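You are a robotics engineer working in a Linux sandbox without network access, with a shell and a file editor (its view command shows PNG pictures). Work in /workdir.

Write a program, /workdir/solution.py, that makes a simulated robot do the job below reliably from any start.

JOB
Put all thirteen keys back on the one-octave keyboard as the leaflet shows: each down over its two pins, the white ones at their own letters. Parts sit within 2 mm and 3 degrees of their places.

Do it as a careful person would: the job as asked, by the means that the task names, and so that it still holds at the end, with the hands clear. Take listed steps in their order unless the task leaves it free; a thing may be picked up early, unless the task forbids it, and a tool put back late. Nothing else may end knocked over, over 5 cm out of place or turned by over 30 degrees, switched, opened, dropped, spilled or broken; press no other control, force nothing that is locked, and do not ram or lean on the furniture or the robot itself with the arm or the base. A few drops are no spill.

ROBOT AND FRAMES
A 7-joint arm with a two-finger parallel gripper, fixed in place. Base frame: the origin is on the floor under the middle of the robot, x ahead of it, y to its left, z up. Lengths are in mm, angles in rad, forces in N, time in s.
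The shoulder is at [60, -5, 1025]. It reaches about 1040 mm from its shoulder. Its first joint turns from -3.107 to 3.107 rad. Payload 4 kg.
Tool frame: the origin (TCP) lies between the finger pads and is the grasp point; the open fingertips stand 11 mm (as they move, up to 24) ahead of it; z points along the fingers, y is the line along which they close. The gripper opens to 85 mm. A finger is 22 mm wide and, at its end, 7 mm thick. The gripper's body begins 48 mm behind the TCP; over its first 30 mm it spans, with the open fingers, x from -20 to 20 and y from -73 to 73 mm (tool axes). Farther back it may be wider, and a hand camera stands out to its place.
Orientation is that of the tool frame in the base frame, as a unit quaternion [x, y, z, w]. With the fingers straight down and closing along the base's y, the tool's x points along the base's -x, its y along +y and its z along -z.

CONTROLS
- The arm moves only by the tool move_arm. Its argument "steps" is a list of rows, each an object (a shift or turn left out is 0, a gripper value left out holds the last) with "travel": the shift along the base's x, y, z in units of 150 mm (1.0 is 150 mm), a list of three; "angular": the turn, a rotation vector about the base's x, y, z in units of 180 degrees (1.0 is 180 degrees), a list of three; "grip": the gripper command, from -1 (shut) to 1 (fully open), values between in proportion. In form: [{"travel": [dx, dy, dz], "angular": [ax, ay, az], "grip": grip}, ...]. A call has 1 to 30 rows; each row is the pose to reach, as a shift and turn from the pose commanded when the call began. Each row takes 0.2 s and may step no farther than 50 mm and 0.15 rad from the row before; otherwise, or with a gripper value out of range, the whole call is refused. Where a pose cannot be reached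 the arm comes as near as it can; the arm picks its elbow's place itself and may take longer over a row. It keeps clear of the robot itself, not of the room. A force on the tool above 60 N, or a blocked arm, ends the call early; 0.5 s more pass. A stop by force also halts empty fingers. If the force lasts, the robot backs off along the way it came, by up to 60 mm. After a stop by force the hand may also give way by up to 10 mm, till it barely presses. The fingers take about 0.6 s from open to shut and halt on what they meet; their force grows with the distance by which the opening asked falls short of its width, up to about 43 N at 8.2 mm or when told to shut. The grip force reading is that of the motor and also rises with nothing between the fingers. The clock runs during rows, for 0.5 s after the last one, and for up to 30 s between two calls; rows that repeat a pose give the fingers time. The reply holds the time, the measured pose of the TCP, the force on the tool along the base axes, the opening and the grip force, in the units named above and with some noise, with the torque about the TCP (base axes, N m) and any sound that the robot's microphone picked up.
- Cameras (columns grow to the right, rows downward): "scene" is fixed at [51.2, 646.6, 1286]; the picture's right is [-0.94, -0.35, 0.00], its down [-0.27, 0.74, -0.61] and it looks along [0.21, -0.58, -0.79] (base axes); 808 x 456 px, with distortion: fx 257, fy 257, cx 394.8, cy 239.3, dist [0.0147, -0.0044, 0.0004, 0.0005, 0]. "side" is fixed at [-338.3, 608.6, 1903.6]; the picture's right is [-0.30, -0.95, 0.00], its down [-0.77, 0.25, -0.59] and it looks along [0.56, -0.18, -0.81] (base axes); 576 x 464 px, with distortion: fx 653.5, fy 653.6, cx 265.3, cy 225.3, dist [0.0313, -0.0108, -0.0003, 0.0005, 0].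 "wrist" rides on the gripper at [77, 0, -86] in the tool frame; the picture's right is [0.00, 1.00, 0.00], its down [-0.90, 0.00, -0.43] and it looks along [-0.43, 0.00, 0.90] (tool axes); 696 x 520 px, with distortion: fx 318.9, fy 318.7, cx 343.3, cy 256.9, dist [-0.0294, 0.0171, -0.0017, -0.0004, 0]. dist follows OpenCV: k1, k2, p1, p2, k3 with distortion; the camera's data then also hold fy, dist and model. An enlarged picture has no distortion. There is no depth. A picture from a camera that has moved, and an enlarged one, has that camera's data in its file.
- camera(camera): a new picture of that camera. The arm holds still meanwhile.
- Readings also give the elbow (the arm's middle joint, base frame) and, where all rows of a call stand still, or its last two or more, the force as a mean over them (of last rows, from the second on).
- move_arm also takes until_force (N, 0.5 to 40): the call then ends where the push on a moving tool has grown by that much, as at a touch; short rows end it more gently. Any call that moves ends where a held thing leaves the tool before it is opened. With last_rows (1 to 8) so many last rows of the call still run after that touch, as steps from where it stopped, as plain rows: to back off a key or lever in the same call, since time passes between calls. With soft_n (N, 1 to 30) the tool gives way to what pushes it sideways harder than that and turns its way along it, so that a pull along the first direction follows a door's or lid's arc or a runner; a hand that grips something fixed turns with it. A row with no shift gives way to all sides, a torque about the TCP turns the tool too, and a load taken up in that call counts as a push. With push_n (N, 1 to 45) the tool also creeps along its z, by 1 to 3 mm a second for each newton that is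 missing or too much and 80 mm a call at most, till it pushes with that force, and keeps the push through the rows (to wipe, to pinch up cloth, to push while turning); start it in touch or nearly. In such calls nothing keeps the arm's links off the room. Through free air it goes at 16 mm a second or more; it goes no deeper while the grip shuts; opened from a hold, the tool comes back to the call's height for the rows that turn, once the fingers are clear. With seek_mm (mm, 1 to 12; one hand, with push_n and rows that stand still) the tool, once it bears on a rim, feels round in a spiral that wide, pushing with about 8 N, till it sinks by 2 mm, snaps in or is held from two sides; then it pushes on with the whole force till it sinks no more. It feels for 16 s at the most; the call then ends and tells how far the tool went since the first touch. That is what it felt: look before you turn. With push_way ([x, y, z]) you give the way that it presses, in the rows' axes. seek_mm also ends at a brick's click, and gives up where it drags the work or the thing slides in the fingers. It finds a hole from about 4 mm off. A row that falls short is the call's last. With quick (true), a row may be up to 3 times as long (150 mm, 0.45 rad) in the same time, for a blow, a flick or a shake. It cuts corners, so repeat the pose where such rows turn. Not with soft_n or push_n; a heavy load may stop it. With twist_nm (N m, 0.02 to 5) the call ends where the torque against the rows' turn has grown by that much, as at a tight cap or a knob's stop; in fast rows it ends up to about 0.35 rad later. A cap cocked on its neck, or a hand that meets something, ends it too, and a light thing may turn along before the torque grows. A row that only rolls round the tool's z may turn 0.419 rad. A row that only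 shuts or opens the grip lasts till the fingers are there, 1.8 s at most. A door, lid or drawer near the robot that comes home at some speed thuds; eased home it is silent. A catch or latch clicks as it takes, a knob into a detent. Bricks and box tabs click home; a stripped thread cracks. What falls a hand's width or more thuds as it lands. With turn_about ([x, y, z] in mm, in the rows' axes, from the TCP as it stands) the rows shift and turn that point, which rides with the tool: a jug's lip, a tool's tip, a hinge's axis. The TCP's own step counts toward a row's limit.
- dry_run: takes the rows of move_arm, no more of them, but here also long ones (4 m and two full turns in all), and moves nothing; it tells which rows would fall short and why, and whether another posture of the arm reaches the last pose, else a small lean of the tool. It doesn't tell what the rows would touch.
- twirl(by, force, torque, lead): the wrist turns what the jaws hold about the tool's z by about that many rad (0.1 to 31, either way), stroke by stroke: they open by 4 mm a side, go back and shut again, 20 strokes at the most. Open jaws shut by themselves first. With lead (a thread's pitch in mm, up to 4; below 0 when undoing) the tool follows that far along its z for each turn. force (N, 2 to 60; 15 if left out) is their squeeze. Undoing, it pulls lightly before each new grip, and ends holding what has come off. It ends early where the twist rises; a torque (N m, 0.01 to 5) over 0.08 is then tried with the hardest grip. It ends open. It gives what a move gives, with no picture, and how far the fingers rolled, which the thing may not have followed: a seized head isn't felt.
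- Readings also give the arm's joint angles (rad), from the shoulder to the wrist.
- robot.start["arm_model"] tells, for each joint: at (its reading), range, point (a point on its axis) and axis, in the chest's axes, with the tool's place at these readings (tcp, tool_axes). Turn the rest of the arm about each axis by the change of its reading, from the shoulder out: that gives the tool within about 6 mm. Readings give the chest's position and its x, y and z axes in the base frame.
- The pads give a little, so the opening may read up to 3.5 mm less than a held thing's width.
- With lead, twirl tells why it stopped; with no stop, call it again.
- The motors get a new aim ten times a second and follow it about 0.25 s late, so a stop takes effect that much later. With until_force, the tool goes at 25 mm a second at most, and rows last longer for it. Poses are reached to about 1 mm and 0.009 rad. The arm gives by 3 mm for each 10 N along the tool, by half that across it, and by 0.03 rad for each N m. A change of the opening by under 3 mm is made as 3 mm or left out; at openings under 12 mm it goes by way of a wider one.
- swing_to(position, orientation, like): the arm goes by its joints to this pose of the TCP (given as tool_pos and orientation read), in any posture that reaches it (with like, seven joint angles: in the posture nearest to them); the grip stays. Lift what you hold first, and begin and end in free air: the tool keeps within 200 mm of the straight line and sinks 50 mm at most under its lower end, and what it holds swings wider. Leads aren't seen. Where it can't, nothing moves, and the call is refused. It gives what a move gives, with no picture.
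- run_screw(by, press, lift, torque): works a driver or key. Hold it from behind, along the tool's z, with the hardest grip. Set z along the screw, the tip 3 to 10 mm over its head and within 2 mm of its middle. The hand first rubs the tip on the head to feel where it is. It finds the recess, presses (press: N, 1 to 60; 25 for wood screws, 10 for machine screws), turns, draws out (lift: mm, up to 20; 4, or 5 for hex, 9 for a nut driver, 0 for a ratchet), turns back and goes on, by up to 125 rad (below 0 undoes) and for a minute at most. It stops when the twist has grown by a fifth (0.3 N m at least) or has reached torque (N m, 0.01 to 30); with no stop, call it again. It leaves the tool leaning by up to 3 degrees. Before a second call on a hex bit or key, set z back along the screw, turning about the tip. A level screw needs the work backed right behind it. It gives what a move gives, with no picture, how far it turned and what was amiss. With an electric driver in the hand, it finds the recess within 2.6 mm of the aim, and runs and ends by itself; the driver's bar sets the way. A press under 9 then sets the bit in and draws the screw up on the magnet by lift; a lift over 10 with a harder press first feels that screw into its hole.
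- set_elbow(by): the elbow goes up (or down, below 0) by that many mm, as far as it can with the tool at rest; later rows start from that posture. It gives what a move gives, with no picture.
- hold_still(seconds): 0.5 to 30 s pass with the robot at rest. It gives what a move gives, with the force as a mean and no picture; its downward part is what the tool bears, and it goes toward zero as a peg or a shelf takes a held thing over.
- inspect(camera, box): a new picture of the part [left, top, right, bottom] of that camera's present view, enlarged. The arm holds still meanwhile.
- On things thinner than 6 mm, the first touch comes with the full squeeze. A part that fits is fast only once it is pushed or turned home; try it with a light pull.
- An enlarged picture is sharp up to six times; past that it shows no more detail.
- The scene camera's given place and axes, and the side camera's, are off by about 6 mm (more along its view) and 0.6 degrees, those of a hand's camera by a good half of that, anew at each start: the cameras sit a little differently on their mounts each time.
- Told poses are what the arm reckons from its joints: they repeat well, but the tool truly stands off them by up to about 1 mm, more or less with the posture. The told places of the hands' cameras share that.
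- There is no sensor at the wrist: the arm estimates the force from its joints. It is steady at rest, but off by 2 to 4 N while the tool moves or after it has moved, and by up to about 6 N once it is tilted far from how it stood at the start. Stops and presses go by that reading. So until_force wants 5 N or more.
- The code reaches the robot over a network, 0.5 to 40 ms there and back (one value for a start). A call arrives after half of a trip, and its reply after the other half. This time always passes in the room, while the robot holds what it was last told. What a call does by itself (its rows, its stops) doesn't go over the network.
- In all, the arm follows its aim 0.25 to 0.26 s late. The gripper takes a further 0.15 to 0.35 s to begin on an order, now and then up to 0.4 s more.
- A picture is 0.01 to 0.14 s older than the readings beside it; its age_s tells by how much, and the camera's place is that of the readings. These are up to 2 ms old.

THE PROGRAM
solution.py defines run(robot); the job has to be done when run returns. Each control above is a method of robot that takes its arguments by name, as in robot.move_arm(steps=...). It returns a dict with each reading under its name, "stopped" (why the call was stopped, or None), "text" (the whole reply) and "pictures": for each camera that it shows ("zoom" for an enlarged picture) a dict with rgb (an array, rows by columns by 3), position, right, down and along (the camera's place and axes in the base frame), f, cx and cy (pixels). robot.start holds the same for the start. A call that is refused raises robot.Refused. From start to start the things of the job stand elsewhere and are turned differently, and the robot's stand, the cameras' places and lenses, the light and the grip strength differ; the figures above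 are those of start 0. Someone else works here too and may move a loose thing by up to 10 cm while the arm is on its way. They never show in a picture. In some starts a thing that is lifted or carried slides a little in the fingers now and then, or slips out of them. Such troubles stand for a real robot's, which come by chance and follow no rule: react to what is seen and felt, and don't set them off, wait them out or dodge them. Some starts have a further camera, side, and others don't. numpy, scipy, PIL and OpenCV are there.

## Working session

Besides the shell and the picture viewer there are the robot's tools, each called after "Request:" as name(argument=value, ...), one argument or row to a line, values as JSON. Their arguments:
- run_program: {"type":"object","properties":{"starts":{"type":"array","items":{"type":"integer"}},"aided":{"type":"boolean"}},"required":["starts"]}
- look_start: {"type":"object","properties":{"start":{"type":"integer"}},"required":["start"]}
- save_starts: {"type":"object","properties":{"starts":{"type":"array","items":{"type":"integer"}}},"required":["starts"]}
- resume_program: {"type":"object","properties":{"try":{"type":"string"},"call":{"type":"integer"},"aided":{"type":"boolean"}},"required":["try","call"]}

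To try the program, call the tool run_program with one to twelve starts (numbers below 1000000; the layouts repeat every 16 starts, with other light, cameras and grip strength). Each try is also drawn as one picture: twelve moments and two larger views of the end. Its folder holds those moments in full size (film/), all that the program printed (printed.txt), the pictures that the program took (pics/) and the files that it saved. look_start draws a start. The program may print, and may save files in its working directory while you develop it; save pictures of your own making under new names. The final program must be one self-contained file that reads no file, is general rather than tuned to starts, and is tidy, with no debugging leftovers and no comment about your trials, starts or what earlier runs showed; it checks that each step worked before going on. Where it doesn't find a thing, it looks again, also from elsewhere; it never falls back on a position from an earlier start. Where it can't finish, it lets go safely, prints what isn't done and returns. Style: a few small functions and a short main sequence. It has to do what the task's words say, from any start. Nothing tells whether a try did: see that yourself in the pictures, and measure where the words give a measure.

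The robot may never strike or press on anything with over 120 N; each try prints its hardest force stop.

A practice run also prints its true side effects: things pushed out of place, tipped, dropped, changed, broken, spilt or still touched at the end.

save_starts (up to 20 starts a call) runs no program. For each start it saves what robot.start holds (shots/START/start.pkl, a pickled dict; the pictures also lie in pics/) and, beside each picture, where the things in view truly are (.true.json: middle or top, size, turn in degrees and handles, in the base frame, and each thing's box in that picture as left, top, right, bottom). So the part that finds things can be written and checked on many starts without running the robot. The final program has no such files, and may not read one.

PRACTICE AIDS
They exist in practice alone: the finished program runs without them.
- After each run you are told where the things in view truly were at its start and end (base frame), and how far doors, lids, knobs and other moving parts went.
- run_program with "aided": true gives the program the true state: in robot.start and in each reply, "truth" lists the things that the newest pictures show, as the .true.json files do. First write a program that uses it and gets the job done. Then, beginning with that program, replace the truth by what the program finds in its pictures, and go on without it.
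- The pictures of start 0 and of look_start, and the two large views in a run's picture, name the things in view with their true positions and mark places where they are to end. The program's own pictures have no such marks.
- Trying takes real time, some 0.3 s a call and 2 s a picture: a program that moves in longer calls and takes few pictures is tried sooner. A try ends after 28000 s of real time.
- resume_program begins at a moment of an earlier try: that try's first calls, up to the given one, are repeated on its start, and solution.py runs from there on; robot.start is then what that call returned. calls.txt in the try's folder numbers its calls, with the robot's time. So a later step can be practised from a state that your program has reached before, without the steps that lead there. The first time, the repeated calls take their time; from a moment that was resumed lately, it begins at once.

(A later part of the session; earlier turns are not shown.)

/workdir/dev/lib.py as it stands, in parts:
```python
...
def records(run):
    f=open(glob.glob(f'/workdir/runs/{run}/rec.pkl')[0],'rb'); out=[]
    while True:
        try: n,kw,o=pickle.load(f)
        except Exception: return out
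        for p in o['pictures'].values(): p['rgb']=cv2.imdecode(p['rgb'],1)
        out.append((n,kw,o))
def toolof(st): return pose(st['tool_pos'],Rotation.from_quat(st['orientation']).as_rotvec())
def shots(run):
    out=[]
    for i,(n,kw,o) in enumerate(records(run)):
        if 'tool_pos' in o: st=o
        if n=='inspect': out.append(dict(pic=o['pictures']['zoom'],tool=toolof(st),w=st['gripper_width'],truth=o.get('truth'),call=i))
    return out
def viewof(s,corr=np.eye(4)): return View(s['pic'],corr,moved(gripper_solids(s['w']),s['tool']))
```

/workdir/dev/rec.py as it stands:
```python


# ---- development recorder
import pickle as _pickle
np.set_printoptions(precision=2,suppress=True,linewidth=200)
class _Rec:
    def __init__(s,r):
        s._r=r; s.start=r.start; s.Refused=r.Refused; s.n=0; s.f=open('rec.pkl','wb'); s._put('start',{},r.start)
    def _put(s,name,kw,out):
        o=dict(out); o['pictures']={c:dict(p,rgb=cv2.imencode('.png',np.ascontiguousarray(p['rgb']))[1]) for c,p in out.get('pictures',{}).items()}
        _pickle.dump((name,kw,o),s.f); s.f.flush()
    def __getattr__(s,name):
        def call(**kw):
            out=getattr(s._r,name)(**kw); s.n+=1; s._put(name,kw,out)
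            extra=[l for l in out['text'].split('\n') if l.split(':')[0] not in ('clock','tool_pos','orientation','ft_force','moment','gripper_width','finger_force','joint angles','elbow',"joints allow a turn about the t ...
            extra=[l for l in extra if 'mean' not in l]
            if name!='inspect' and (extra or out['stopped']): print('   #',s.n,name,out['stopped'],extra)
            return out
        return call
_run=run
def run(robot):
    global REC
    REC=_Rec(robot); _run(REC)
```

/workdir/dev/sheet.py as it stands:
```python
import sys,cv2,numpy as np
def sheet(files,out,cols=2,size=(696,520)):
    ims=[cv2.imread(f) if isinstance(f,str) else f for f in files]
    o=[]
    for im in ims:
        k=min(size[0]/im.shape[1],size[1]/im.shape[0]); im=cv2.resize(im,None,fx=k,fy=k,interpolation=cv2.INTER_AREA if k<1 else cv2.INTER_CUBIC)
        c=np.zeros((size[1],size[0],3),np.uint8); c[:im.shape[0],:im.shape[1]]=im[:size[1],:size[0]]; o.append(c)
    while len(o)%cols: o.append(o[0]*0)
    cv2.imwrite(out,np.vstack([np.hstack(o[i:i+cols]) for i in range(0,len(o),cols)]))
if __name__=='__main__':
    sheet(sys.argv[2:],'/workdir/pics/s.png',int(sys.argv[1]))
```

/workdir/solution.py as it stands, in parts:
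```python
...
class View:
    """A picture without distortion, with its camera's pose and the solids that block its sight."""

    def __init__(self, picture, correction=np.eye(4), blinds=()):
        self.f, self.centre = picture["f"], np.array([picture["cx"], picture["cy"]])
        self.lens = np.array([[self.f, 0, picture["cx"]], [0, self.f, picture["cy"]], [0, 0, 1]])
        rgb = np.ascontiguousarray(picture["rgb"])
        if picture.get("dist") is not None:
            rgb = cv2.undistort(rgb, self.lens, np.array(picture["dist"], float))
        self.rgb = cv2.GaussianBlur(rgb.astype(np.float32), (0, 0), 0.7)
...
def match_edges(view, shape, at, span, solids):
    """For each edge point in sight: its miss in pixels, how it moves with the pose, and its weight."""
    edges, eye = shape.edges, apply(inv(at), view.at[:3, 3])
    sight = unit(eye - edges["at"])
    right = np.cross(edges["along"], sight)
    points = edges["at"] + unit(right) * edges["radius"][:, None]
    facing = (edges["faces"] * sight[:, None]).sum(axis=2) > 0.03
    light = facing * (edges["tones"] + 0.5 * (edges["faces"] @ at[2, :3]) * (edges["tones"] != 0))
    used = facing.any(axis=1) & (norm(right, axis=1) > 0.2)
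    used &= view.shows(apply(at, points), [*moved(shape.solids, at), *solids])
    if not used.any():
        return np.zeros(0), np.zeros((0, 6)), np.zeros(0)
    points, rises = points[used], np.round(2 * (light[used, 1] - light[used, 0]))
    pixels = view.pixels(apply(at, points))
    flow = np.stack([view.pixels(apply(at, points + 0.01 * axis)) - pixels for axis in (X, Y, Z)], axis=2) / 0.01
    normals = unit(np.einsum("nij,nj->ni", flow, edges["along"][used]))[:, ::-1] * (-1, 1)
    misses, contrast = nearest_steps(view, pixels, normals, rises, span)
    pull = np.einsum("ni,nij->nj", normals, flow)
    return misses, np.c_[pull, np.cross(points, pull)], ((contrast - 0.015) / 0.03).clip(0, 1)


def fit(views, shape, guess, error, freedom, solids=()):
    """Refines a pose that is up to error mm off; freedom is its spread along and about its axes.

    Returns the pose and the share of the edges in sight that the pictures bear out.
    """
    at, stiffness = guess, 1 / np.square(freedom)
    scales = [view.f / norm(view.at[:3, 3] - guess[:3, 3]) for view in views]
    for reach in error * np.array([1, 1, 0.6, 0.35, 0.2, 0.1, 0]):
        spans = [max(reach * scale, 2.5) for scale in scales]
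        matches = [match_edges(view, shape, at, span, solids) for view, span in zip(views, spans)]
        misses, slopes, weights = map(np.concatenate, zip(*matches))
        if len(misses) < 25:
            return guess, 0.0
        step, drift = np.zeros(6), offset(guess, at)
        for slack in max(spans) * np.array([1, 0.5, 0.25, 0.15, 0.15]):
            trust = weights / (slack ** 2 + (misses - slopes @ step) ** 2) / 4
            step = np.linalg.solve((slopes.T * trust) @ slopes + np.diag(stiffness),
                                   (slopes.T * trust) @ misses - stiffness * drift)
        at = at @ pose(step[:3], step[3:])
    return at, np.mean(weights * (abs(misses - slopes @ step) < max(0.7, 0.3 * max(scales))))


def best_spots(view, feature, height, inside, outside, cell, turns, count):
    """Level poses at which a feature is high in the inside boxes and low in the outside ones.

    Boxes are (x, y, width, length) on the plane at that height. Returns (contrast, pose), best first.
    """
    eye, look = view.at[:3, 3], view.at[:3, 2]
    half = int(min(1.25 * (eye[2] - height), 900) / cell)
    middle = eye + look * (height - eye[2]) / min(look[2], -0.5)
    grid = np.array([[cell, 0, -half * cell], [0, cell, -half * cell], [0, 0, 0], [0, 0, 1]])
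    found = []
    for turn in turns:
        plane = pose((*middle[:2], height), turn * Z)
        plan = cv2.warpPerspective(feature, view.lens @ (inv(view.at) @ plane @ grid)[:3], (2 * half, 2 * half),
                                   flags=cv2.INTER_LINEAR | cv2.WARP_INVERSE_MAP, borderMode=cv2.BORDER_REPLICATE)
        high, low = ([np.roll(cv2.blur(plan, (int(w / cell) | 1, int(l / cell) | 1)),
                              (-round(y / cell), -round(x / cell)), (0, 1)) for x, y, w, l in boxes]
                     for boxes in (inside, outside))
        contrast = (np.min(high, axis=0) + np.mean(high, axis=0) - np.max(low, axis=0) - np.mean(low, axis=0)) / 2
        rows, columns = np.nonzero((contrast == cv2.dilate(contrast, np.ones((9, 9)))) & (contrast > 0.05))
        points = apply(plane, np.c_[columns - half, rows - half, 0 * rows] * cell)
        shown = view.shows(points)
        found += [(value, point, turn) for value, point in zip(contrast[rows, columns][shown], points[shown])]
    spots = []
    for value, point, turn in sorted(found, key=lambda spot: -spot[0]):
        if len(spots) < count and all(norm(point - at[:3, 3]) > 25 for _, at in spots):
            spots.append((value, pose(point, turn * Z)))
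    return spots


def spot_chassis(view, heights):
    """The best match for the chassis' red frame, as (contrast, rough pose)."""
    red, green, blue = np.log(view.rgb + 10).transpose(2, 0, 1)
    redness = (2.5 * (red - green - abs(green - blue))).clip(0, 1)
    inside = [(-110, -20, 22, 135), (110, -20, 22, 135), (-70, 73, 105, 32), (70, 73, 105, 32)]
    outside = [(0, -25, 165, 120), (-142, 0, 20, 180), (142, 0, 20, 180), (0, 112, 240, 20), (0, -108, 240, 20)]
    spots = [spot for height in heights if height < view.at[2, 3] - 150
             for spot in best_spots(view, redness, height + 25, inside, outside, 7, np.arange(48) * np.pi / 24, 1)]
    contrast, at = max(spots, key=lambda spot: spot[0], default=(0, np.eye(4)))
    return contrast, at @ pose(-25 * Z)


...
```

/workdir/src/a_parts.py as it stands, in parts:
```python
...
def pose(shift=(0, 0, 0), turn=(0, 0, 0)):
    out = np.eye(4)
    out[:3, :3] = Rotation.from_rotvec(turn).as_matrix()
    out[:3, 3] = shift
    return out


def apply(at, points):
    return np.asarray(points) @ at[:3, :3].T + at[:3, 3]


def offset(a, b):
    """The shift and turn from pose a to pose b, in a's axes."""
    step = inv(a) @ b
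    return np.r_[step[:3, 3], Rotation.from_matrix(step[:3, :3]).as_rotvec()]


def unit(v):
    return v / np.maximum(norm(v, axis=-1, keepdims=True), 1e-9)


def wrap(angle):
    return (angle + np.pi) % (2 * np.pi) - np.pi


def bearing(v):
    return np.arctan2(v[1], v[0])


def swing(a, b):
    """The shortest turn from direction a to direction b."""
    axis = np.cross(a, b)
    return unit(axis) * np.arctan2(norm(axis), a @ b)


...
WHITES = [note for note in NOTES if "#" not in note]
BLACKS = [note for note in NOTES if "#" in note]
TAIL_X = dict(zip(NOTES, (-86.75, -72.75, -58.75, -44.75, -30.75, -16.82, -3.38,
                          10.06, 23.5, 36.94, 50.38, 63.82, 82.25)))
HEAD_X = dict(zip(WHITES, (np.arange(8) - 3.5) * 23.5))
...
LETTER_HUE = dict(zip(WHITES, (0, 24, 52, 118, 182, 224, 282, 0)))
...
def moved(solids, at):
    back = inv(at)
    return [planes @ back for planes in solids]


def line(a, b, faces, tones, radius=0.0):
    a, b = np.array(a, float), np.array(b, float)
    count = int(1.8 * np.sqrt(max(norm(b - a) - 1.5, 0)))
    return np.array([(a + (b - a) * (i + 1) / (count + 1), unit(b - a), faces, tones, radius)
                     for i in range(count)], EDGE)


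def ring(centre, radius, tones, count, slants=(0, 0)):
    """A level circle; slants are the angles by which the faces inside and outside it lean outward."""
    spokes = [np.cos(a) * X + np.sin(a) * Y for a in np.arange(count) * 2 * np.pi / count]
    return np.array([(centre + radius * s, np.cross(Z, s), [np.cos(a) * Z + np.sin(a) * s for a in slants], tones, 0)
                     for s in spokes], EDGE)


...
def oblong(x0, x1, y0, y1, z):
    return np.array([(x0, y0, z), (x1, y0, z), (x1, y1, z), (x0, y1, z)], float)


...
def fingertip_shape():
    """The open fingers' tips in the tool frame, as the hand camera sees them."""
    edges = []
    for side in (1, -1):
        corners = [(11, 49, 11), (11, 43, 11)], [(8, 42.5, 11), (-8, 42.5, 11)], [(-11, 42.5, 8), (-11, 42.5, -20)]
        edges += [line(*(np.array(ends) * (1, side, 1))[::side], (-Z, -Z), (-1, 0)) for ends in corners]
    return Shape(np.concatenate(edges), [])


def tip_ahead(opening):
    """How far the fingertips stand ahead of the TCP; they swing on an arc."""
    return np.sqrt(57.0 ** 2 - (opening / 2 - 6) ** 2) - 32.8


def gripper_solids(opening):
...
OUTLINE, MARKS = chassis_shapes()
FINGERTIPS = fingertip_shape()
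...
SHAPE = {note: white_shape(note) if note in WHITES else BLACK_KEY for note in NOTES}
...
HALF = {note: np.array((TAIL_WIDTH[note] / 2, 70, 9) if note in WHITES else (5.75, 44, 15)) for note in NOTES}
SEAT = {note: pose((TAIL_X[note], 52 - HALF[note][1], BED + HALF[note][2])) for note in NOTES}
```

```bash
cd /workdir && mkdir -p old && cp -r src old/src1 && cat > src/b_vision.py <<'E'


# ---------------------------------------------------------------- seeing

class View:
    """A picture without distortion, with its camera's pose and the solids that block its sight."""

    def __init__(self, picture, at=None, blinds=()):
        self.f, self.centre = picture["f"], np.array([picture["cx"], picture["cy"]])
        self.lens = np.array([[self.f, 0, picture["cx"]], [0, self.f, picture["cy"]], [0, 0, 1]])
        rgb = np.ascontiguousarray(picture["rgb"])
        if picture.get("dist") is not None:
            rgb = cv2.undistort(rgb, self.lens, np.array(picture["dist"], float))
        self.rgb = cv2.GaussianBlur(rgb.astype(np.float32), (0, 0), 0.7)
        self.size = np.array(rgb.shape[1::-1])
        axes = Rotation.from_matrix(np.c_[picture["right"], picture["down"], picture["along"]])
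        self.at = pose(picture["position"], axes.as_rotvec()) if at is None else at
        self.blinds = list(blinds)

    def scale(self, at):
        return self.f / norm(self.at[:3, 3] - at[:3, 3])

    def pixels(self, points):
        seen = apply(inv(self.at), points)
        return seen[..., :2] / np.maximum(seen[..., 2:], 1) * self.f + self.centre

    def shows(self, points, solids=()):
        pixels = self.pixels(points)
        shown = ((pixels > 4) & (pixels < self.size - 5)).all(axis=1)
        for planes in [*self.blinds, *solids]:
            height = points @ planes[:, :3].T + planes[:, 3] + 0.2
            climb = (self.at[:3, 3] - points) @ planes[:, :3].T + 1e-9
            crossing = -height / climb
            shown &= np.where(climb < 0, crossing, 0).max(axis=1) >= np.where(climb > 0, crossing, 1).min(axis=1)
        return shown

    def colours(self, pixels, quality=cv2.INTER_CUBIC):
        return cv2.remap(self.rgb, pixels.astype(np.float32), None, quality, borderMode=cv2.BORDER_REPLICATE)


def edges_in_sight(view, shape, at, solids):
    """The edge points that the view shows, with their normals in the picture, the change in
    lightness to be expected along these, and how far they move along them with the pose."""
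    edges, eye = shape.edges, apply(inv(at), view.at[:3, 3])
    sight = unit(eye - edges["at"])
    right = np.cross(edges["along"], sight)
    points = edges["at"] + unit(right) * edges["radius"][:, None]
    facing = (edges["faces"] * sight[:, None]).sum(axis=2) > 0.03
    light = facing * (edges["tones"] + 0.5 * (edges["faces"] @ at[2, :3]) * (edges["tones"] != 0))
    dull_crease = facing.all(axis=1) & (edges["tones"] < -1).all(axis=1)
    used = facing.any(axis=1) & ~dull_crease & (norm(right, axis=1) > 0.2)
    used &= view.shows(apply(at, points), [*moved(shape.solids, at), *solids])
    points, rises = points[used], np.round(2 * (light[used, 1] - light[used, 0]))
    pixels = view.pixels(apply(at, points))
    flow = np.stack([view.pixels(apply(at, points + 0.01 * axis)) - pixels for axis in (X, Y, Z)], axis=2) / 0.01
    normals = unit(np.einsum("nij,nj->ni", flow, edges["along"][used]))[:, ::-1] * (-1, 1)
    pull = np.einsum("ni,nij->nj", normals, flow)
    return points, normals, rises, np.c_[pull, np.cross(points, pull)]


def nearest_steps(view, pixels, normals, rises, span):
    """How far along each normal the likeliest step in colour lies, and how clear it is from 0 to 1."""
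    ticks = np.arange(-np.ceil(span) - 1, np.ceil(span) + 1.1, 0.5)
    across = pixels[:, None] + ticks[:, None] * normals[:, None]
    aside = (normals[:, ::-1] * (1.5, -1.5))[:, None]
    profile = sum(view.colours(across + k * aside) for k in (-1, 0, 1)) / 3
    slope = profile[:, 2:] - profile[:, :-2]
    steep = norm(slope, axis=2)
    before, here, after = steep[:, :-2], steep[:, 1:-1], steep[:, 2:]
    contrast = here * ((here >= before) & (here > after)) / (norm(profile[:, 2:-2], axis=2) + 40)
    expected = np.where(slope[:, 1:-1].sum(axis=2) * rises[:, None] < 0, 0.25, 1)
    best = np.arange(len(pixels)), (contrast * expected * np.exp(-(ticks[2:-2] / span) ** 2)).argmax(axis=1)
    fine = 0.25 * (before - after)[best] / np.minimum((before - 2 * here + after)[best], -1e-6)
    return ticks[2:-2][best[1]] + fine.clip(-0.5, 0.5), ((contrast[best] - 0.015) / 0.03).clip(0, 1)


def match_edges(view, shape, at, span, solids):
    points, normals, rises, slopes = edges_in_sight(view, shape, at, solids)
    if not len(points):
        return rises, rises, slopes
    return *nearest_steps(view, view.pixels(apply(at, points)), normals, rises, span), slopes


def fit(views, shape, guess, error, freedom, solids=()):
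    """Refines a pose that is up to error mm off; freedom is its spread along and about its axes.

    Returns the pose and the share of the edges in sight that the pictures bear out.
    """
    at, stiffness = guess, 1 / np.square(freedom)
    scales = [view.scale(guess) for view in views]
    for reach in error * np.array([1, 1, 0.6, 0.35, 0.2, 0.1, 0]):
        spans = [max(reach * scale, 2.5) for scale in scales]
        matches = [match_edges(view, shape, at, span, solids) for view, span in zip(views, spans)]
        misses, weights, slopes = map(np.concatenate, zip(*matches))
        if len(misses) < 25:
            return guess, 0.0
        step, drift = np.zeros(6), offset(guess, at)
        for slack in max(spans) * np.array([1, 0.5, 0.25, 0.15, 0.15]):
            trust = weights / (slack ** 2 + (misses - slopes @ step) ** 2) / 4
            step = np.linalg.solve((slopes.T * trust) @ slopes + np.diag(stiffness),
                                   (slopes.T * trust) @ misses - stiffness * drift)
        at = at @ pose(step[:3], step[3:])
    return at, np.mean(weights * (abs(misses - slopes @ step) < max(0.7, 0.3 * max(scales))))


def slide_onto(view, shape, guess, solids=()):
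    """Of many level shifts and turns of the guess, the one that puts most edges on steps in colour."""
    points, normals, rises, _ = (part[::2] for part in edges_in_sight(view, shape, guess, solids))
    if len(points) < 12:
        return guess
    shifts = np.array(list(product(np.linspace(-12, 12, 11), np.linspace(-12, 12, 11), [0])))
    turned = [turn_about(guess[:3, 3], turn * Z) @ guess for turn in np.linspace(-0.18, 0.18, 9)]
    pixels = view.pixels(np.concatenate([apply(at, points) + shifts[:, None] for at in turned]))
    left, right = (view.colours(pixels + side * view.scale(guess) * normals, cv2.INTER_LINEAR) for side in (-1.6, 1.6))
    step = (right - left) / (right + left + 40)
    support = np.tanh(2 * abs(step).sum(axis=2)) * (step.sum(axis=2) * rises >= 0)
    turn, shift = divmod(support.mean(axis=1).argmax(), len(shifts))
    return pose(shifts[shift]) @ turned[turn]


def best_spots(view, feature, height, inside, outside, cell, turns, count):
    """Level poses at which a feature is high in the inside boxes and low in the outside ones.

    Boxes are (x, y, width, length) on the plane at that height. Returns (contrast, pose), best first.
    """
    eye, look = view.at[:3, 3], view.at[:3, :3] @ inv(view.lens) @ (*view.size / 2, 1)
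    half = int(min(1.15 * view.size[0] / 2 / view.f * (eye[2] - height), 900) / cell)
    middle = eye + look * (height - eye[2]) / min(look[2], -0.5)
    grid = np.array([[cell, 0, -half * cell], [0, cell, -half * cell], [0, 0, 0], [0, 0, 1]])
    found = []
    for turn in turns:
        plane = pose((*middle[:2], height), turn * Z)
        plan = cv2.warpPerspective(feature, view.lens @ (inv(view.at) @ plane @ grid)[:3], (2 * half, 2 * half),
                                   flags=cv2.INTER_LINEAR | cv2.WARP_INVERSE_MAP, borderMode=cv2.BORDER_REPLICATE)
        high, low = ([np.roll(cv2.blur(plan, (int(w / cell) | 1, int(l / cell) | 1)),
                              (-round(y / cell), -round(x / cell)), (0, 1)) for x, y, w, l in boxes]
                     for boxes in (inside, outside))
        contrast = 0.7 * (np.min(high, 0) - np.max(low, 0)) + 0.3 * (np.mean(high, 0) - np.mean(low, 0))
        rows, columns = np.nonzero((contrast == cv2.dilate(contrast, np.ones((9, 9)))) & (contrast > 0.05))
        points = apply(plane, np.c_[columns - half, rows - half, 0 * rows] * cell)
        shown = view.shows(points)
        found += [(value, point, turn) for value, point in zip(contrast[rows, columns][shown], points[shown])]
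    spots = []
    for value, point, turn in sorted(found, key=lambda spot: -spot[0]):
        if len(spots) < count and all(norm(point - at[:3, 3]) > 25 for _, at in spots):
            spots.append((value, pose(point, turn * Z)))
    return spots


def spot_chassis(view, heights):
    """The best match for the chassis' red frame, as (contrast, rough pose)."""
    red, green, blue = np.log(view.rgb + 10).transpose(2, 0, 1)
    redness = (2.5 * (red - green - abs(green - blue))).clip(0, 1)
    inside = [(-110, -20, 22, 135), (110, -20, 22, 135), (-70, 73, 105, 32), (70, 73, 105, 32)]
    outside = [(0, -25, 165, 120), (-142, 0, 20, 180), (142, 0, 20, 180), (0, 112, 240, 20), (0, -108, 240, 20)]
    spots = [spot for height in heights if height < view.at[2, 3] - 150
             for spot in best_spots(view, redness, height + 25, inside, outside, 7, np.arange(48) * np.pi / 24, 1)]
    contrast, at = max(spots, key=lambda spot: spot[0], default=(0, np.eye(4)))
    return contrast, at @ pose(-25 * Z)


def spot_bars(view, note, floor):
    """Rough poses of bars that have the colour and size of that key, as (contrast, pose)."""
    _, long, high = HALF[note]
    least, most = view.rgb.min(axis=2), view.rgb.max(axis=2)
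    feature = np.log(least + most + 20) if note in WHITES else -np.log(3 * most - 2 * least + 20)
    inside = [(0, y * long, 9, 0.38 * long) for y in np.linspace(-0.76, 0.76, 5)]
    outside = [(x, 0, 6, 1.8 * long) for x in (-23, 23)] + [(0, y, 12, 6) for y in (-long - 12, long + 12)]
    return best_spots(view, feature, floor + 1.2 * high, inside, outside, 2, np.arange(36) * np.pi / 36, 12)


def wrong_letter(view, note, at):
    """From 0 to 1: how far the colour of a white key's letter disc is from that note's."""
    spots = apply(at, ring((HEAD_X[note] - TAIL_X[note], -53, 9.25), 6.2, (0, 0), 16)["at"])
    spots = spots[view.shows(spots, moved(SHAPE[note].solids, at))]
    if len(spots) < 8 or unit(view.at[:3, 3] - at[:3, 3]) @ at[:3, 2] < 0.4:
        return 0.0
    colour = np.median(view.colours(view.pixels(spots)[None]), axis=1, keepdims=True) / 255
    hue, saturation, _ = cv2.cvtColor(colour, cv2.COLOR_RGB2HSV)[0, 0]
    return 1.0 if saturation < 0.15 else min(abs(wrap(np.radians(hue - LETTER_HUE[note]))), 1.0)


@dataclass(eq=False)
class Key:
    """A key as seen; the black ones are all alike and go by the first black note until they are used."""
    note: str
    at: np.ndarray
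    score: float


def fit_key(views, note, guess, error, freedom, solids=()):
    at, score = fit(views, SHAPE[note], guess, error, freedom, solids)
    return Key(note, at, score - (0.25 * wrong_letter(views[-1], note, at) if note in WHITES else 0))


def identify(view, notes, spot, floor, solids):
    """The key among these notes that best explains a bar."""
    keys = []
    for note, turn in product(notes, (0, np.pi)):
        guess = spot @ pose(turn=turn * Z)
        guess[2, 3] = floor + HALF[note][2]
        keys.append(fit_key([view], note, slide_onto(view, SHAPE[note], guess, solids), 3, LYING, solids))
    return max(keys, key=lambda key: key.score)


LYING = (10, 10, 4, 0.04, 0.15, 0.2)
E
python3 - <<'E'
import re
p='/workdir/src/a_parts.py'; s=open(p).read()
s=s.replace('''def apply(at, points):''','''def turn_about(point, turn):
    return pose(point, turn) @ pose(-point)


def apply(at, points):''')
s=s.replace('''        edges += [line(*(np.array(ends) * (1, side, 1))[::side], (-Z, -Z), (-1, 0)) for ends in corners]''','''        edges += [line(*(np.array(ends) * (1, side, 1) + (0.55, -0.1, -0.5))[::side], (-Z, -Z), (-1, 0)) for ends in corners]''')
open(p,'w').write(s)
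E
cat > src/c_arm.py <<'E'


# ---------------------------------------------------------------- moving

WIDE_OPEN = 85.0


class Arm:
    def __init__(self, robot):
        self.robot, self.state = robot, robot.start
        model = robot.start["arm_model"]
        shoulder, elbow, wrist = np.array(model["point"])[[1, 3, 5]]
        self.shoulder = shoulder + robot.start["chest position"]
        self.span = norm(elbow - shoulder) + norm(wrist - elbow)
        self.wrist = -norm(model["tcp"] - wrist) * Z
        self.camera = View(robot.start["pictures"]["wrist"])
        self.camera.at = inv(self.tool) @ self.camera.at
        self.aim, self.readings = self.tool, 1  # the commanded pose, averaged from so many readings

    @property
    def tool(self):
        return pose(self.state["tool_pos"], Rotation.from_quat(self.state["orientation"]).as_rotvec())

    @property
    def opening(self):
        return self.state["gripper_width"]

    def outward(self, point):
        return unit((point - self.shoulder) * (1, 1, 0))

    def reaches(self, tool):
        return norm(apply(tool, self.wrist) - self.shoulder) < self.span - 15

    def leaned(self, tool):
        """That pose, leaning about the fingertips as far as it takes to be in reach."""
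        tips = apply(tool, 24 * Z)
        for lean in np.arange(0, 0.7, 0.02):
            leaning = turn_about(tips, lean * np.cross(self.outward(tips), Z)) @ tool
            if self.reaches(leaning):
                break
        return leaning

    def path(self, goal, pace):
        """Tool poses along a straight line, rolling the way that the last joint allows."""
        start = self.aim
        lean = swing(start[:3, 2], goal[:3, 2])
        roll = offset(pose(turn=lean) @ start, goal)[5]
        sweep = wrap(bearing(self.outward(goal[:3, 3])) - bearing(self.outward(start[:3, 3])))
        last_joint = self.state["joint angles"][6] - roll - sweep
        if abs(last_joint) > 3.3:
            roll += 2 * np.pi * np.sign(last_joint)
        shift = goal[:3, 3] - start[:3, 3]
        count = int(max(norm(shift) / pace, np.hypot(norm(lean), roll) / 0.14)) + 1
        return [pose(shift * t) @ turn_about(start[:3, 3], lean * t) @ start @ pose(turn=roll * t * Z)
                for t in np.arange(1, count + 1) / count]

    def move(self, goal, pace=35, **options):
        """Goes to a tool pose by rows of that length; false if the arm was stopped or fell short."""
        path = self.path(goal, pace)
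        for part in (path[first:first + 28] for first in range(0, len(path), 28)):
            rows = [{"travel": ((at[:3, 3] - self.aim[:3, 3]) / 150).tolist(),
                     "angular": (self.aim[:3, :3] @ offset(self.aim, at)[3:] / np.pi).tolist()} for at in part]
            self.state = self.robot.move_arm(steps=rows + rows[-1:], **options)
            miss = offset(part[-1], self.tool)
            if self.state["stopped"] or norm(miss[:3]) > 5 or norm(miss[3:]) > 0.04:
                self.aim, self.readings = self.tool, 0
                return False
            self.readings = min(self.readings + 1, 5)
            self.aim = part[-1] @ pose(*np.split(miss / self.readings, 2))
        return True

    def grip(self, opening):
        self.state = self.robot.move_arm(steps=[{"grip": min(2 * opening / WIDE_OPEN - 1, 1)}] * 3)

    def look(self, points=None):
        """A picture from the hand camera, enlarged round the given points."""
        low, high = np.zeros(2), self.camera.size
        if points is not None:
            pixels = self.camera.pixels(apply(inv(self.tool), points)).clip(low, high)
            size = high * np.clip(((np.ptp(pixels, axis=0) + 40) / high).max(), 0.25, 1)
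            low = ((pixels.min(axis=0) + pixels.max(axis=0) - size) / 2).clip(0, high - size)
            high = low + size
        reply = self.robot.inspect(camera="wrist", box=[int(v) for v in (*low, *high)])
        return View(reply["pictures"]["zoom"], self.tool @ self.camera.at, moved(gripper_solids(self.opening), self.tool))

    def over(self, point, distance, heading=0.0, lean=0.24):
        """The tool pose that shows a point from above; at heading 0 the camera is on the tool's far side."""
        out = self.outward(point)
        tool = pose(turn=lean * np.cross(out, Z)) @ pose(turn=(bearing(out) + heading) * Z) @ pose(turn=np.pi * X)
        tool[:3, 3] = point - apply(tool @ self.camera.at, distance * unit(Z - 0.22 * Y))
        while not self.reaches(pose(10 * out) @ tool) and norm((tool[:3, 3] - self.shoulder)[:2]) > 400:
            tool[:3, 3] -= 10 * out
        return tool
E
cat > dev/z_main1.py <<'E'


# ---------------------------------------------------------------- the job
DEG=np.array([1,1,1,57.3,57.3,57.3])
FROM_ABOVE = pose(turn=np.pi * unit(X + Y))

def say(*a): print(f'[{REC.n}]',*a)
def brief(at): return f"{at[:3,3].round(1)} yaw {np.degrees(bearing(at[:3,1]))-90:.1f} pitch {np.degrees(np.arcsin(at[2,1])):.1f} roll {np.degrees(np.arctan2(-at[2,0],at[2,2])):.1f}"

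class Bench:
    def __init__(self, arm):
        self.arm, self.chassis, self.loose, self.seated = arm, None, [], []

    @property
    def floor(self):
        return self.chassis[2, 3]

    def solids(self, near, but=None):
        keys = [key for key in self.loose + self.seated if key is not but and norm(key.at[:3, 3] - near[:3, 3]) < 130]
        return moved(OUTLINE.solids, self.chassis) + [s for key in keys for s in moved(SHAPE[key.note].solids, key.at)]

    def travel(self, goal):
        arm = self.arm
        cruise = self.floor + 105
        for at in (arm.aim, goal):
            if at[2, 3] < cruise - 2 and not arm.move(arm.leaned(pose((cruise - at[2, 3]) * Z) @ at)):
                return False
        return arm.move(goal)

    def find_chassis(self):
        arm = self.arm
        c, at = max((spot_chassis(View(p), range(600, 951, 30)) for p in arm.robot.start['pictures'].values()), key=lambda s: s[0])
        arm.move(arm.over(at[:3, 3], 380))
        v = arm.look(); c2, at = spot_chassis(v, at[2, 3] + np.arange(-48, 49, 12))
        at, sc = fit([v], OUTLINE, at, 15, [20, 20, 20, .005, .005, .1])
        at, sc = fit([v], MARKS, at, 3, [20, 20, 20, .001, .001, .1]); say('chassis', c, c2, brief(at), sc)
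        self.chassis = pose(at[:3, 3], bearing(at[:3, 0]) * Z)

    def calibrate(self):
        arm, sightings, views = self.arm, [], []
        for heading, lean, distance in ((1.5, 0.25, 230), (0, 0, 200), (0, 0.4, 290), (-1.5, 0.25, 230)):
            self.travel(arm.over(apply(self.chassis, (0, 10, 25)), distance, heading, lean))
            view = arm.look()
            at, _ = fit([view], OUTLINE, self.chassis, 12, (20, 20, 20, 0.005, 0.005, 0.1))
            at, score = fit([view], MARKS, at, 3, (20, 20, 20, 0.1, 0.1, 0.1)); say('cal', brief(at), score)
            sightings.append((arm.tool, inv(view.at) @ at))
            view.at, view.blinds = arm.camera.at, []
            views.append(view)
        tips, score = fit(views, FINGERTIPS, np.eye(4), 6, (6, 6, 6, 1e-4, 1e-4, 1e-4)); say('tips', tips[:3, 3], score)
        tip = apply(inv(arm.camera.at) @ tips, (8, 0, 6))
        corners = oblong(-90, 90, -60, 70, 30)
        def poses(x):
            return arm.camera.at @ pose(x[:3], x[3:6]), self.chassis @ pose(x[6:9], x[9] * Z)
        def misfit(x):
            mount, chassis = poses(x)
            gaps = [apply(tool @ mount @ seen, corners) - apply(chassis, corners) for tool, seen in sightings]
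            return np.r_[np.ravel(gaps), 3 * (apply(mount, tip) - (8, 0, 6))]
        r = least_squares(misfit, np.zeros(10))
        arm.camera.at, self.chassis = poses(r.x)
        say('mount', arm.camera.at[:3, 3], np.degrees(r.x[3:6]), 'rms', r.fun[:-3].std(), r.fun[-3:] / 3, brief(self.chassis))
        REC.note(mount=arm.camera.at, chassis=self.chassis)

    def taken(self, point):
        inside = (abs(apply(inv(self.chassis), point)[:2]) < (125, 92)).all()
        return inside or any((abs(apply(inv(key.at), point)[:2]) < HALF[key.note][:2] + 10).all() for key in self.loose)

    def scan(self):
        view = self.arm.look()
        for notes in (WHITES, BLACKS[:1]):
            for contrast, spot in spot_bars(view, notes[0], self.floor):
                ends = apply(spot, oblong(-12, 12, -HALF[notes[0]][1], HALF[notes[0]][1], 0))
                if contrast > 0.25 and not self.taken(spot[:3, 3]) and view.shows(ends).all():
                    key = identify(self.arm.look(ends), notes, spot, self.floor, self.solids(spot))
                    REC.note(spot=spot, notes=notes, contrast=contrast)
                    say('spot', round(contrast, 2), key.note, round(key.score, 2), brief(key.at))
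                    if key.score > 0.5:
                        self.loose.append(key)

    def survey(self):
        out = self.arm.outward(self.chassis[:3, 3])
        for aside, ahead in ((-290, -90), (-290, 110), (290, 110), (290, -90)):
            self.travel(self.arm.over(self.chassis[:3, 3] + aside * np.cross(Z, out) + ahead * out, 330))
            self.scan()


def grasp_of(key):
    along, depth = (16, 7) if key.note in WHITES else (0, 9)
    return key.at @ pose((0, along, HALF[key.note][2] - depth + tip_ahead(2 * HALF[key.note][0]))) @ FROM_ABOVE


def corners_of(key):
    return apply(key.at, SHAPE[key.note].edges["at"])


def pick(bench, key):
    arm = bench.arm
    bench.travel(arm.leaned(pose(50 * Z) @ grasp_of(key)))
    view = arm.look(corners_of(key))
    solids = bench.solids(key.at, key)
    seen = fit_key([view], key.note, key.at, 4, LYING, solids)
    REC.note(hover=key.at, note=key.note, seen=seen.at)
    say('hover', key.note, round(seen.score, 2), brief(seen.at), offset(key.at, seen.at) * DEG)
    bench.loose.remove(key)
    if seen.score < 0.35:
        return None
    arm.grip(2 * HALF[key.note][0] + 14)
    goal = arm.leaned(grasp_of(seen))
    arm.move(goal @ pose(-18 * Z))
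    arm.move(goal, 3, until_force=10)
    say(' at grasp', offset(goal, arm.tool) * DEG)
    arm.grip(0)
    held = inv(arm.tool) @ seen.at
    say(' closed', arm.opening, arm.state['finger_force'], arm.state['ft_force'])
    held = pose(held[:3, 3] * (1, 0, 1), np.arctan2(-held[2, 1], held[0, 1]) * Y) @ FROM_ABOVE
    return held


def place(bench, note, held):
    arm = bench.arm
    bias = 0.4 * X * (note in WHITES)
    def tool_for(height):
        return bench.chassis @ pose(bias + height * Z) @ SEAT[note] @ inv(held)
    if not bench.travel(arm.leaned(tool_for(24))):
        say('travel stopped', arm.opening)
        return False
    for _ in range(2):
        view = arm.look()
        key = fit_key([view], note, arm.tool @ held, 4, (0.5, 8, 3, 0.1, 0.02, 0.01))
        at, score = fit([view], MARKS, bench.chassis, 2.5, (3, 3, 1, 0.003, 0.003, 0.02), bench.solids(bench.chassis) + moved(SHAPE[note].solids, key.at))
        REC.note(held=held, note=note, seen=key.at, chassis=at)
        say('held', note, round(key.score, 2), offset(arm.tool @ held, key.at) * DEG, 'chassis', round(score, 2), offset(bench.chassis, at) * DEG)
        held = inv(arm.tool) @ bench.chassis @ inv(at) @ key.at
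        break
    arm.move(tool_for(21))
    say(' above', offset(tool_for(21), arm.tool) * DEG, arm.state['ft_force'])
    arm.move(tool_for(0.5), 2, until_force=12)
    say(' down', offset(tool_for(0), arm.tool) * DEG, arm.state['ft_force'], arm.state['moment'])
    arm.grip(arm.opening + 7)
    arm.move(pose(20 * Z) @ arm.aim, 8)
    arm.move(arm.leaned(tool_for(52)))
    arm.grip(WIDE_OPEN)
    view = arm.look()
    seat = bench.chassis @ SEAT[note]
    at, score = fit([view], MARKS, bench.chassis, 2.5, (3, 3, 1, 0.003, 0.003, 0.02), bench.solids(bench.chassis) + moved(SHAPE[note].solids, seat))
    key = fit_key([view], note, at @ SEAT[note], 2, (2, 2, 3, 0.05, 0.03, 0.02), bench.solids(seat))
    REC.note(placed=key.at, note=note, chassis=at)
    say('placed', note, round(key.score, 2), offset(at @ SEAT[note], key.at) * DEG, 'chassis', round(score, 2), offset(bench.chassis, at) * DEG)
    bench.seated.append(Key(note, seat, key.score))
    return True


def run(robot):
    bench = Bench(Arm(robot))
    bench.find_chassis()
    bench.calibrate()
    bench.survey()
    for note in WHITES + BLACKS:
        for attempt in range(2):
            keys = [key for key in bench.loose if SHAPE[key.note] is SHAPE[note]]
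            if not keys:
                say('missing', note)
                if attempt: break
                bench.survey()
                keys = [key for key in bench.loose if SHAPE[key.note] is SHAPE[note]]
                if not keys: break
            held = pick(bench, max(keys, key=lambda key: key.score))
            if held is not None and place(bench, note, held):
                break
            bench.arm.grip(WIDE_OPEN)
            bench.travel(bench.arm.over(np.r_[bench.arm.tool[:2, 3], bench.floor], 300)); bench.scan()
    bench.travel(bench.arm.over(bench.chassis[:3, 3], 260)); bench.arm.look(apply(bench.chassis, OUTLINE.edges['at']))
E
python3 - <<'E'
p='/workdir/dev/rec.py'; s=open(p).read()
s=s.replace("    def __getattr__(s,name):","    def note(s,**kw): s._put('note',kw,{})\n    def __getattr__(s,name):")
open(p,'w').write(s)
p='/workdir/dev/lib.py'; s=open(p).read()
s=s[:s.index('def shots(run)')]+'''def shots(run):
    out=[]; i=-1; mount=None; ch=None
    for n,kw,o in records(run):
        if n=='note':
            if 'mount' in kw: mount=kw['mount']; ch=kw['chassis']
            else: out[-1].update(kw)
            continue
        i+=1
        if 'tool_pos' in o: st=o
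        if n=='start': mount=inv(toolof(st))@View(o['pictures']['wrist']).at if 'wrist' in o['pictures'] else None
        if n=='inspect': out.append(dict(pic=o['pictures']['zoom'],tool=toolof(st),w=st['gripper_width'],truth=o.get('truth'),call=i,mount=mount,ch=ch))
    return out
def viewof(s): return View(s['pic'],s['tool']@s['mount'],moved(gripper_solids(s['w']),s['tool']))
'''
open(p,'w').write(s)
E
cat src/[a-c]_*.py dev/z_main1.py dev/rec.py > solution.py && python3 -c "import solution" && cd dev && cat t_ch.py && python3 t_ch.py; df -h /workdir | tail -1
```

```text
from lib import *
import os; os.chdir('/workdir')
from tr import truth
for s in range(16):
    st=pickle.load(open(f'shots/{s}/start.pkl','rb')); t=[t for t in truth(s) if 'chassis' in t['name']][0]
    T=pose((*t['centre'][:2],746),np.radians(t['yaw'])*Z); t0=time.time()
    for c,p in st['pictures'].items():
        v=View(p); sc,at=spot_chassis(v,range(600,951,30)); print(s,c,round(float(sc),2),off(T,at)[[0,1,2,5]].round(),end=' | ')
    print(round(time.time()-t0))
0 scene 0.75 [ 3. 13.  4. -0.] | 0 wrist 0.36 [ 1. -8.  4. -0.] | 0 side 0.73 [-1.  7.  4. -0.] | 3
1 scene 0.52 [ 1. -5.  4. -4.] | 1 wrist 0.72 [-4.  1.  4. -4.] | 1 side 0.7 [-7.  5.  4. -4.] | 3
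2 scene 0.5 [ 41. -35.  34.  -0.] | 2 wrist 0.54 [-3. -8.  4. -0.] | 2 side 0.68 [-13.   4.   4.  -0.] | 3
3 scene 0.72 [-12.   0.   4.   1.] | 3 wrist 0.71 [-2. -1.  4.  1.] | 3 side 0.69 [ 15. -17.  34.   1.] | 3
4 scene 0.51 [2. 4. 4. 1.] | 4 wrist 0.13 [-109.  994. -146.   91.] | 4 side 0.57 [-7.  7.  4.  1.] | 2
5 scene 0.58 [39. 14. 34.  1.] | 5 wrist 0.66 [ 6. -5.  4.  1.] | 5 side 0.73 [31. 19. 34.  1.] | 2
6 scene 0.55 [-55. -23.  34.  -1.] | 6 wrist 0.78 [-9.  3.  4. -1.] | 6 side 0.64 [ 3. -3.  4. -1.] | 3
7 scene 0.65 [3. 1. 4. 4.] | 7 wrist 0.46 [ 4. -1.  4. -4.] | 7 side 0.76 [1. 5. 4. 4.] | 3
8 scene 0.64 [ 3. -2.  4. -0.] | 8 wrist 0.75 [ 1.  1.  4. -0.] | 8 side 0.68 [-2. 10.  4. -0.] | 2
9 scene 0.59 [59. 43. 34.  7.] | 9 wrist 0.54 [19. -5.  4. -1.] | 9 side 0.76 [ 3. -8.  4. -1.] | 2
10 scene 0.76 [ 4. 14.  4. -0.] | 10 wrist 0.42 [-1. -6.  4. -0.] | 10 side 0.79 [32.  1. 34. -0.] | 3
11 scene 0.42 [7. 8. 4. 3.] | 11 wrist 0.27 [  4.  23.   4. -13.] | 11 side 0.64 [ 13.  60. -26.   3.] | 3
12 scene 0.48 [ 30. -45.  34.  -0.] | 12 wrist 0.33 [ 33.  66. -56. -75.] | 12 side 0.71 [-2. -5.  4. -0.] | 2
13 scene 0.57 [-4.  5.  4. -0.] | 13 wrist 0.72 [-4. -2.  4. -0.] | 13 side 0.67 [ 31. -10.  34.  -0.] | 3
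14 scene 0.64 [-47. -31.  34.   1.] | 14 wrist 0.67 [-7.  5.  4.  1.] | 14 side 0.71 [-4.  4.  4.  1.] | 2
15 scene 0.83 [ 8. 11.  4. -0.] | 15 wrist 0.7 [  2. -10.   4.  -0.] | 15 side 0.73 [-33. -17.  34.  -0.] | 3
/dev/vda        252G  1.7G   80G   3% /
```

Request:
run_program(
  starts=[0],
  aided=true,
)

```text
start 0: the program ran to its end; ended at 367 s after 312 calls; force stops 0; side effects: none; picture: runs/007_start0/film.png
truly, at the start (base frame, mm): keyboard chassis middle [530.0, 417.0, 764.0], turned -45.0 degrees; white key middle [628.0, 202.0, 755.0], turned -45.0 degrees; white key middle [315.0, 515.0, 755.0], turned -45.0 degrees; white key middle [710.0, 88.0, 755.0], turned -31.0 degrees; white key middle [197.0, 666.0, 752.0], turned 48.0 degrees; white key middle [352.0, 478.0, 755.0], turned -45.0 degrees; white key middle [665.0, 165.0, 755.0], turned -45.0 degrees; white key middle [279.0, 552.0, 755.0], turned -45.0 degrees; white key middle [591.0, 239.0, 755.0], turned -45.0 degrees; black key middle [372.0, 669.0, 761.0], turned -45.0 degrees; black key middle [414.0, 626.0, 761.0], turned -45.0 degrees; black key middle [457.0, 584.0, 761.0], turned -45.0 degrees; black key middle [708.0, 333.0, 761.0], turned -45.0 degrees; black key middle [754.0, 287.0, 761.0], turned -45.0 degrees; work mat middle [518.0, 404.0, 743.0], turned -45.0 degrees
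truly, at the end (base frame, mm): keyboard chassis middle [530.0, 417.0, 764.0], turned -45.0 degrees; white key middle [459.0, 463.0, 775.0], turned -45.0 degrees; white key middle [476.0, 446.0, 775.0], turned -45.0 degrees; white key middle [493.0, 430.0, 775.0], turned -45.0 degrees; white key middle [509.0, 413.0, 775.0], turned -45.0 degrees; white key middle [526.0, 396.0, 775.0], turned -45.0 degrees; white key middle [542.0, 379.0, 775.0], turned -45.0 degrees; white key middle [349.0, 500.0, 755.0], turned -6.0 degrees; white key middle [576.0, 346.0, 775.0], turned -45.0 degrees; black key middle [572.0, 387.0, 781.0], turned -45.0 degrees; black key middle [553.0, 406.0, 781.0], turned -45.0 degrees; black key middle [484.0, 474.0, 781.0], turned -45.0 degrees; black key middle [504.0, 454.0, 781.0], turned -45.0 degrees; black key middle [533.0, 426.0, 781.0], turned -45.0 degrees; work mat middle [518.0, 404.0, 743.0], turned -45.0 degrees; leaflet middle [700.0, 648.0, 873.0], turned -54.0 degrees
 0.01  0.25 -0.01 -0.04 -0.04]
[246]  above [ 0.62  0.11 -0.5  -0.15 -0.01 -0.07] [0.1, -1.7, 0.3]
[247]  down [-0.61 -0.03 -0.81 -0.15 -0.01 -0.07] [-0.9, -1.1, 1.8] [0.21, -0.2, 0.1]
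[252] placed F# 0.6 [ 0.22 -0.26  1.35 -1.43  1.06  0.17] chassis 0.94 [-0.17  0.15  0.35  0.01 -0.02 -0.07]
[255] hover C# 0.57 [413.9 625.5 759.4] yaw -44.8 pitch -1.0 roll 1.9 [-0.25 -0.69 -0.82 -0.91  1.4   0.09]
[258]  at grasp [-0.14  0.01  0.46 -0.    0.12  0.01]
[259]  closed 10.8 43.3 [1.7, 0.5, 1.8]
[263] held G# 0.61 [ 0.13 -0.1   0.04  0.15 -0.8  -0.25] chassis 0.99 [-0.04  0.04  0.43  0.   -0.04  0.05]
[264]  above [ 0.27  0.18 -0.26  0.09 -0.08  0.41] [0.2, 0.1, 1.8]
[265]  down [-0.37  0.24 -0.28  0.06  0.02 -0.1 ] [0.8, -1.3, 1.5] [0.4, -0.03, -0.06]
[270] placed G# 0.65 [-0.2   0.74  1.15  2.02 -1.62  0.15] chassis 0.95 [ 0.13  0.33  0.29 -0.01 -0.04 -0.01]
[270] missing A#
[273] spot 0.56 C# 0.27 [678.7 -70.4 760.6] yaw -174.3 pitch -1.1 roll 2.5
[274] spot 0.31 C# 0.12 [ 681.3 -100.2  758.5] yaw -203.7 pitch -0.1 roll -5.4
[275] spot 0.29 C# 0.43 [580.1 297.3 760.5] yaw -46.1 pitch 2.5 roll 5.5
[276] spot 0.28 C# 0.29 [645.1 345.4 760.6] yaw -45.2 pitch 0.2 roll 2.7
[279] spot 0.32 C# 0.2 [808.1 542.9 760.2] yaw -22.3 pitch -0.2 roll 11.0
[282] spot 0.64 B 0.84 [353.3 499.8 756.1] yaw -6.5 pitch 0.1 roll -0.2
[283] spot 0.29 C# 0.27 [640.2 633.  760.1] yaw -95.0 pitch 0.6 roll -2.6
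[284] spot 0.29 C# 0.63 [371.3 668.2 758.1] yaw -45.1 pitch -0.8 roll -1.0
[285] spot 0.29 C# 0.46 [632.6 444.1 761.3] yaw -135.0 pitch 2.1 roll -6.1
[286] spot 0.28 C# 0.42 [536.2 537.9 761.7] yaw -134.9 pitch 1.1 roll 5.2
[287] spot 0.27 C# 0.12 [405.  462.7 759.9] yaw -230.3 pitch -0.4 roll 6.4
[290] spot 0.39 C# 0.21 [459.4 532.1 764.3] yaw -44.2 pitch 0.7 roll -7.7
[291] spot 0.38 C# 0.41 [412.6 466.  759.7] yaw -44.0 pitch 1.6 roll -7.4
[292] spot 0.25 C# 0.33 [435.  490.  762.2] yaw -44.7 pitch 0.2 roll -8.7
[295] hover C# 0.83 [371.1 667.6 758.8] yaw -44.9 pitch -2.6 roll -1.4 [ 0.28 -0.56  0.71 -1.83 -0.35  0.22]
[298]  at grasp [ 0.23  0.31  0.03 -0.09  0.37  0.19]
[299]  closed 11.2 42.8 [-0.3, -3.4, 2.9]
[303] held A# 0.79 [-0.    0.8   1.84  2.7   0.37  0.15] chassis 1.0 [ 0.34  0.29  0.36  0.   -0.03 -0.09]
[304]  above [ 0.22  0.17  0.39  0.19 -0.1   0.02] [0.3, -1.8, 1.6]
[305]  down [ 0.04 -0.18 -0.03  0.19 -0.1   0.02] [0.9, -0.7, 2.0] [0.06, 0.01, 0.04]
[310] placed A# 0.7 [-0.59  0.01 -0.04 -1.26 -0.92 -0.67] chassis 1.0 [ 0.06  0.21  0.37  0.   -0.01  0.01]
```

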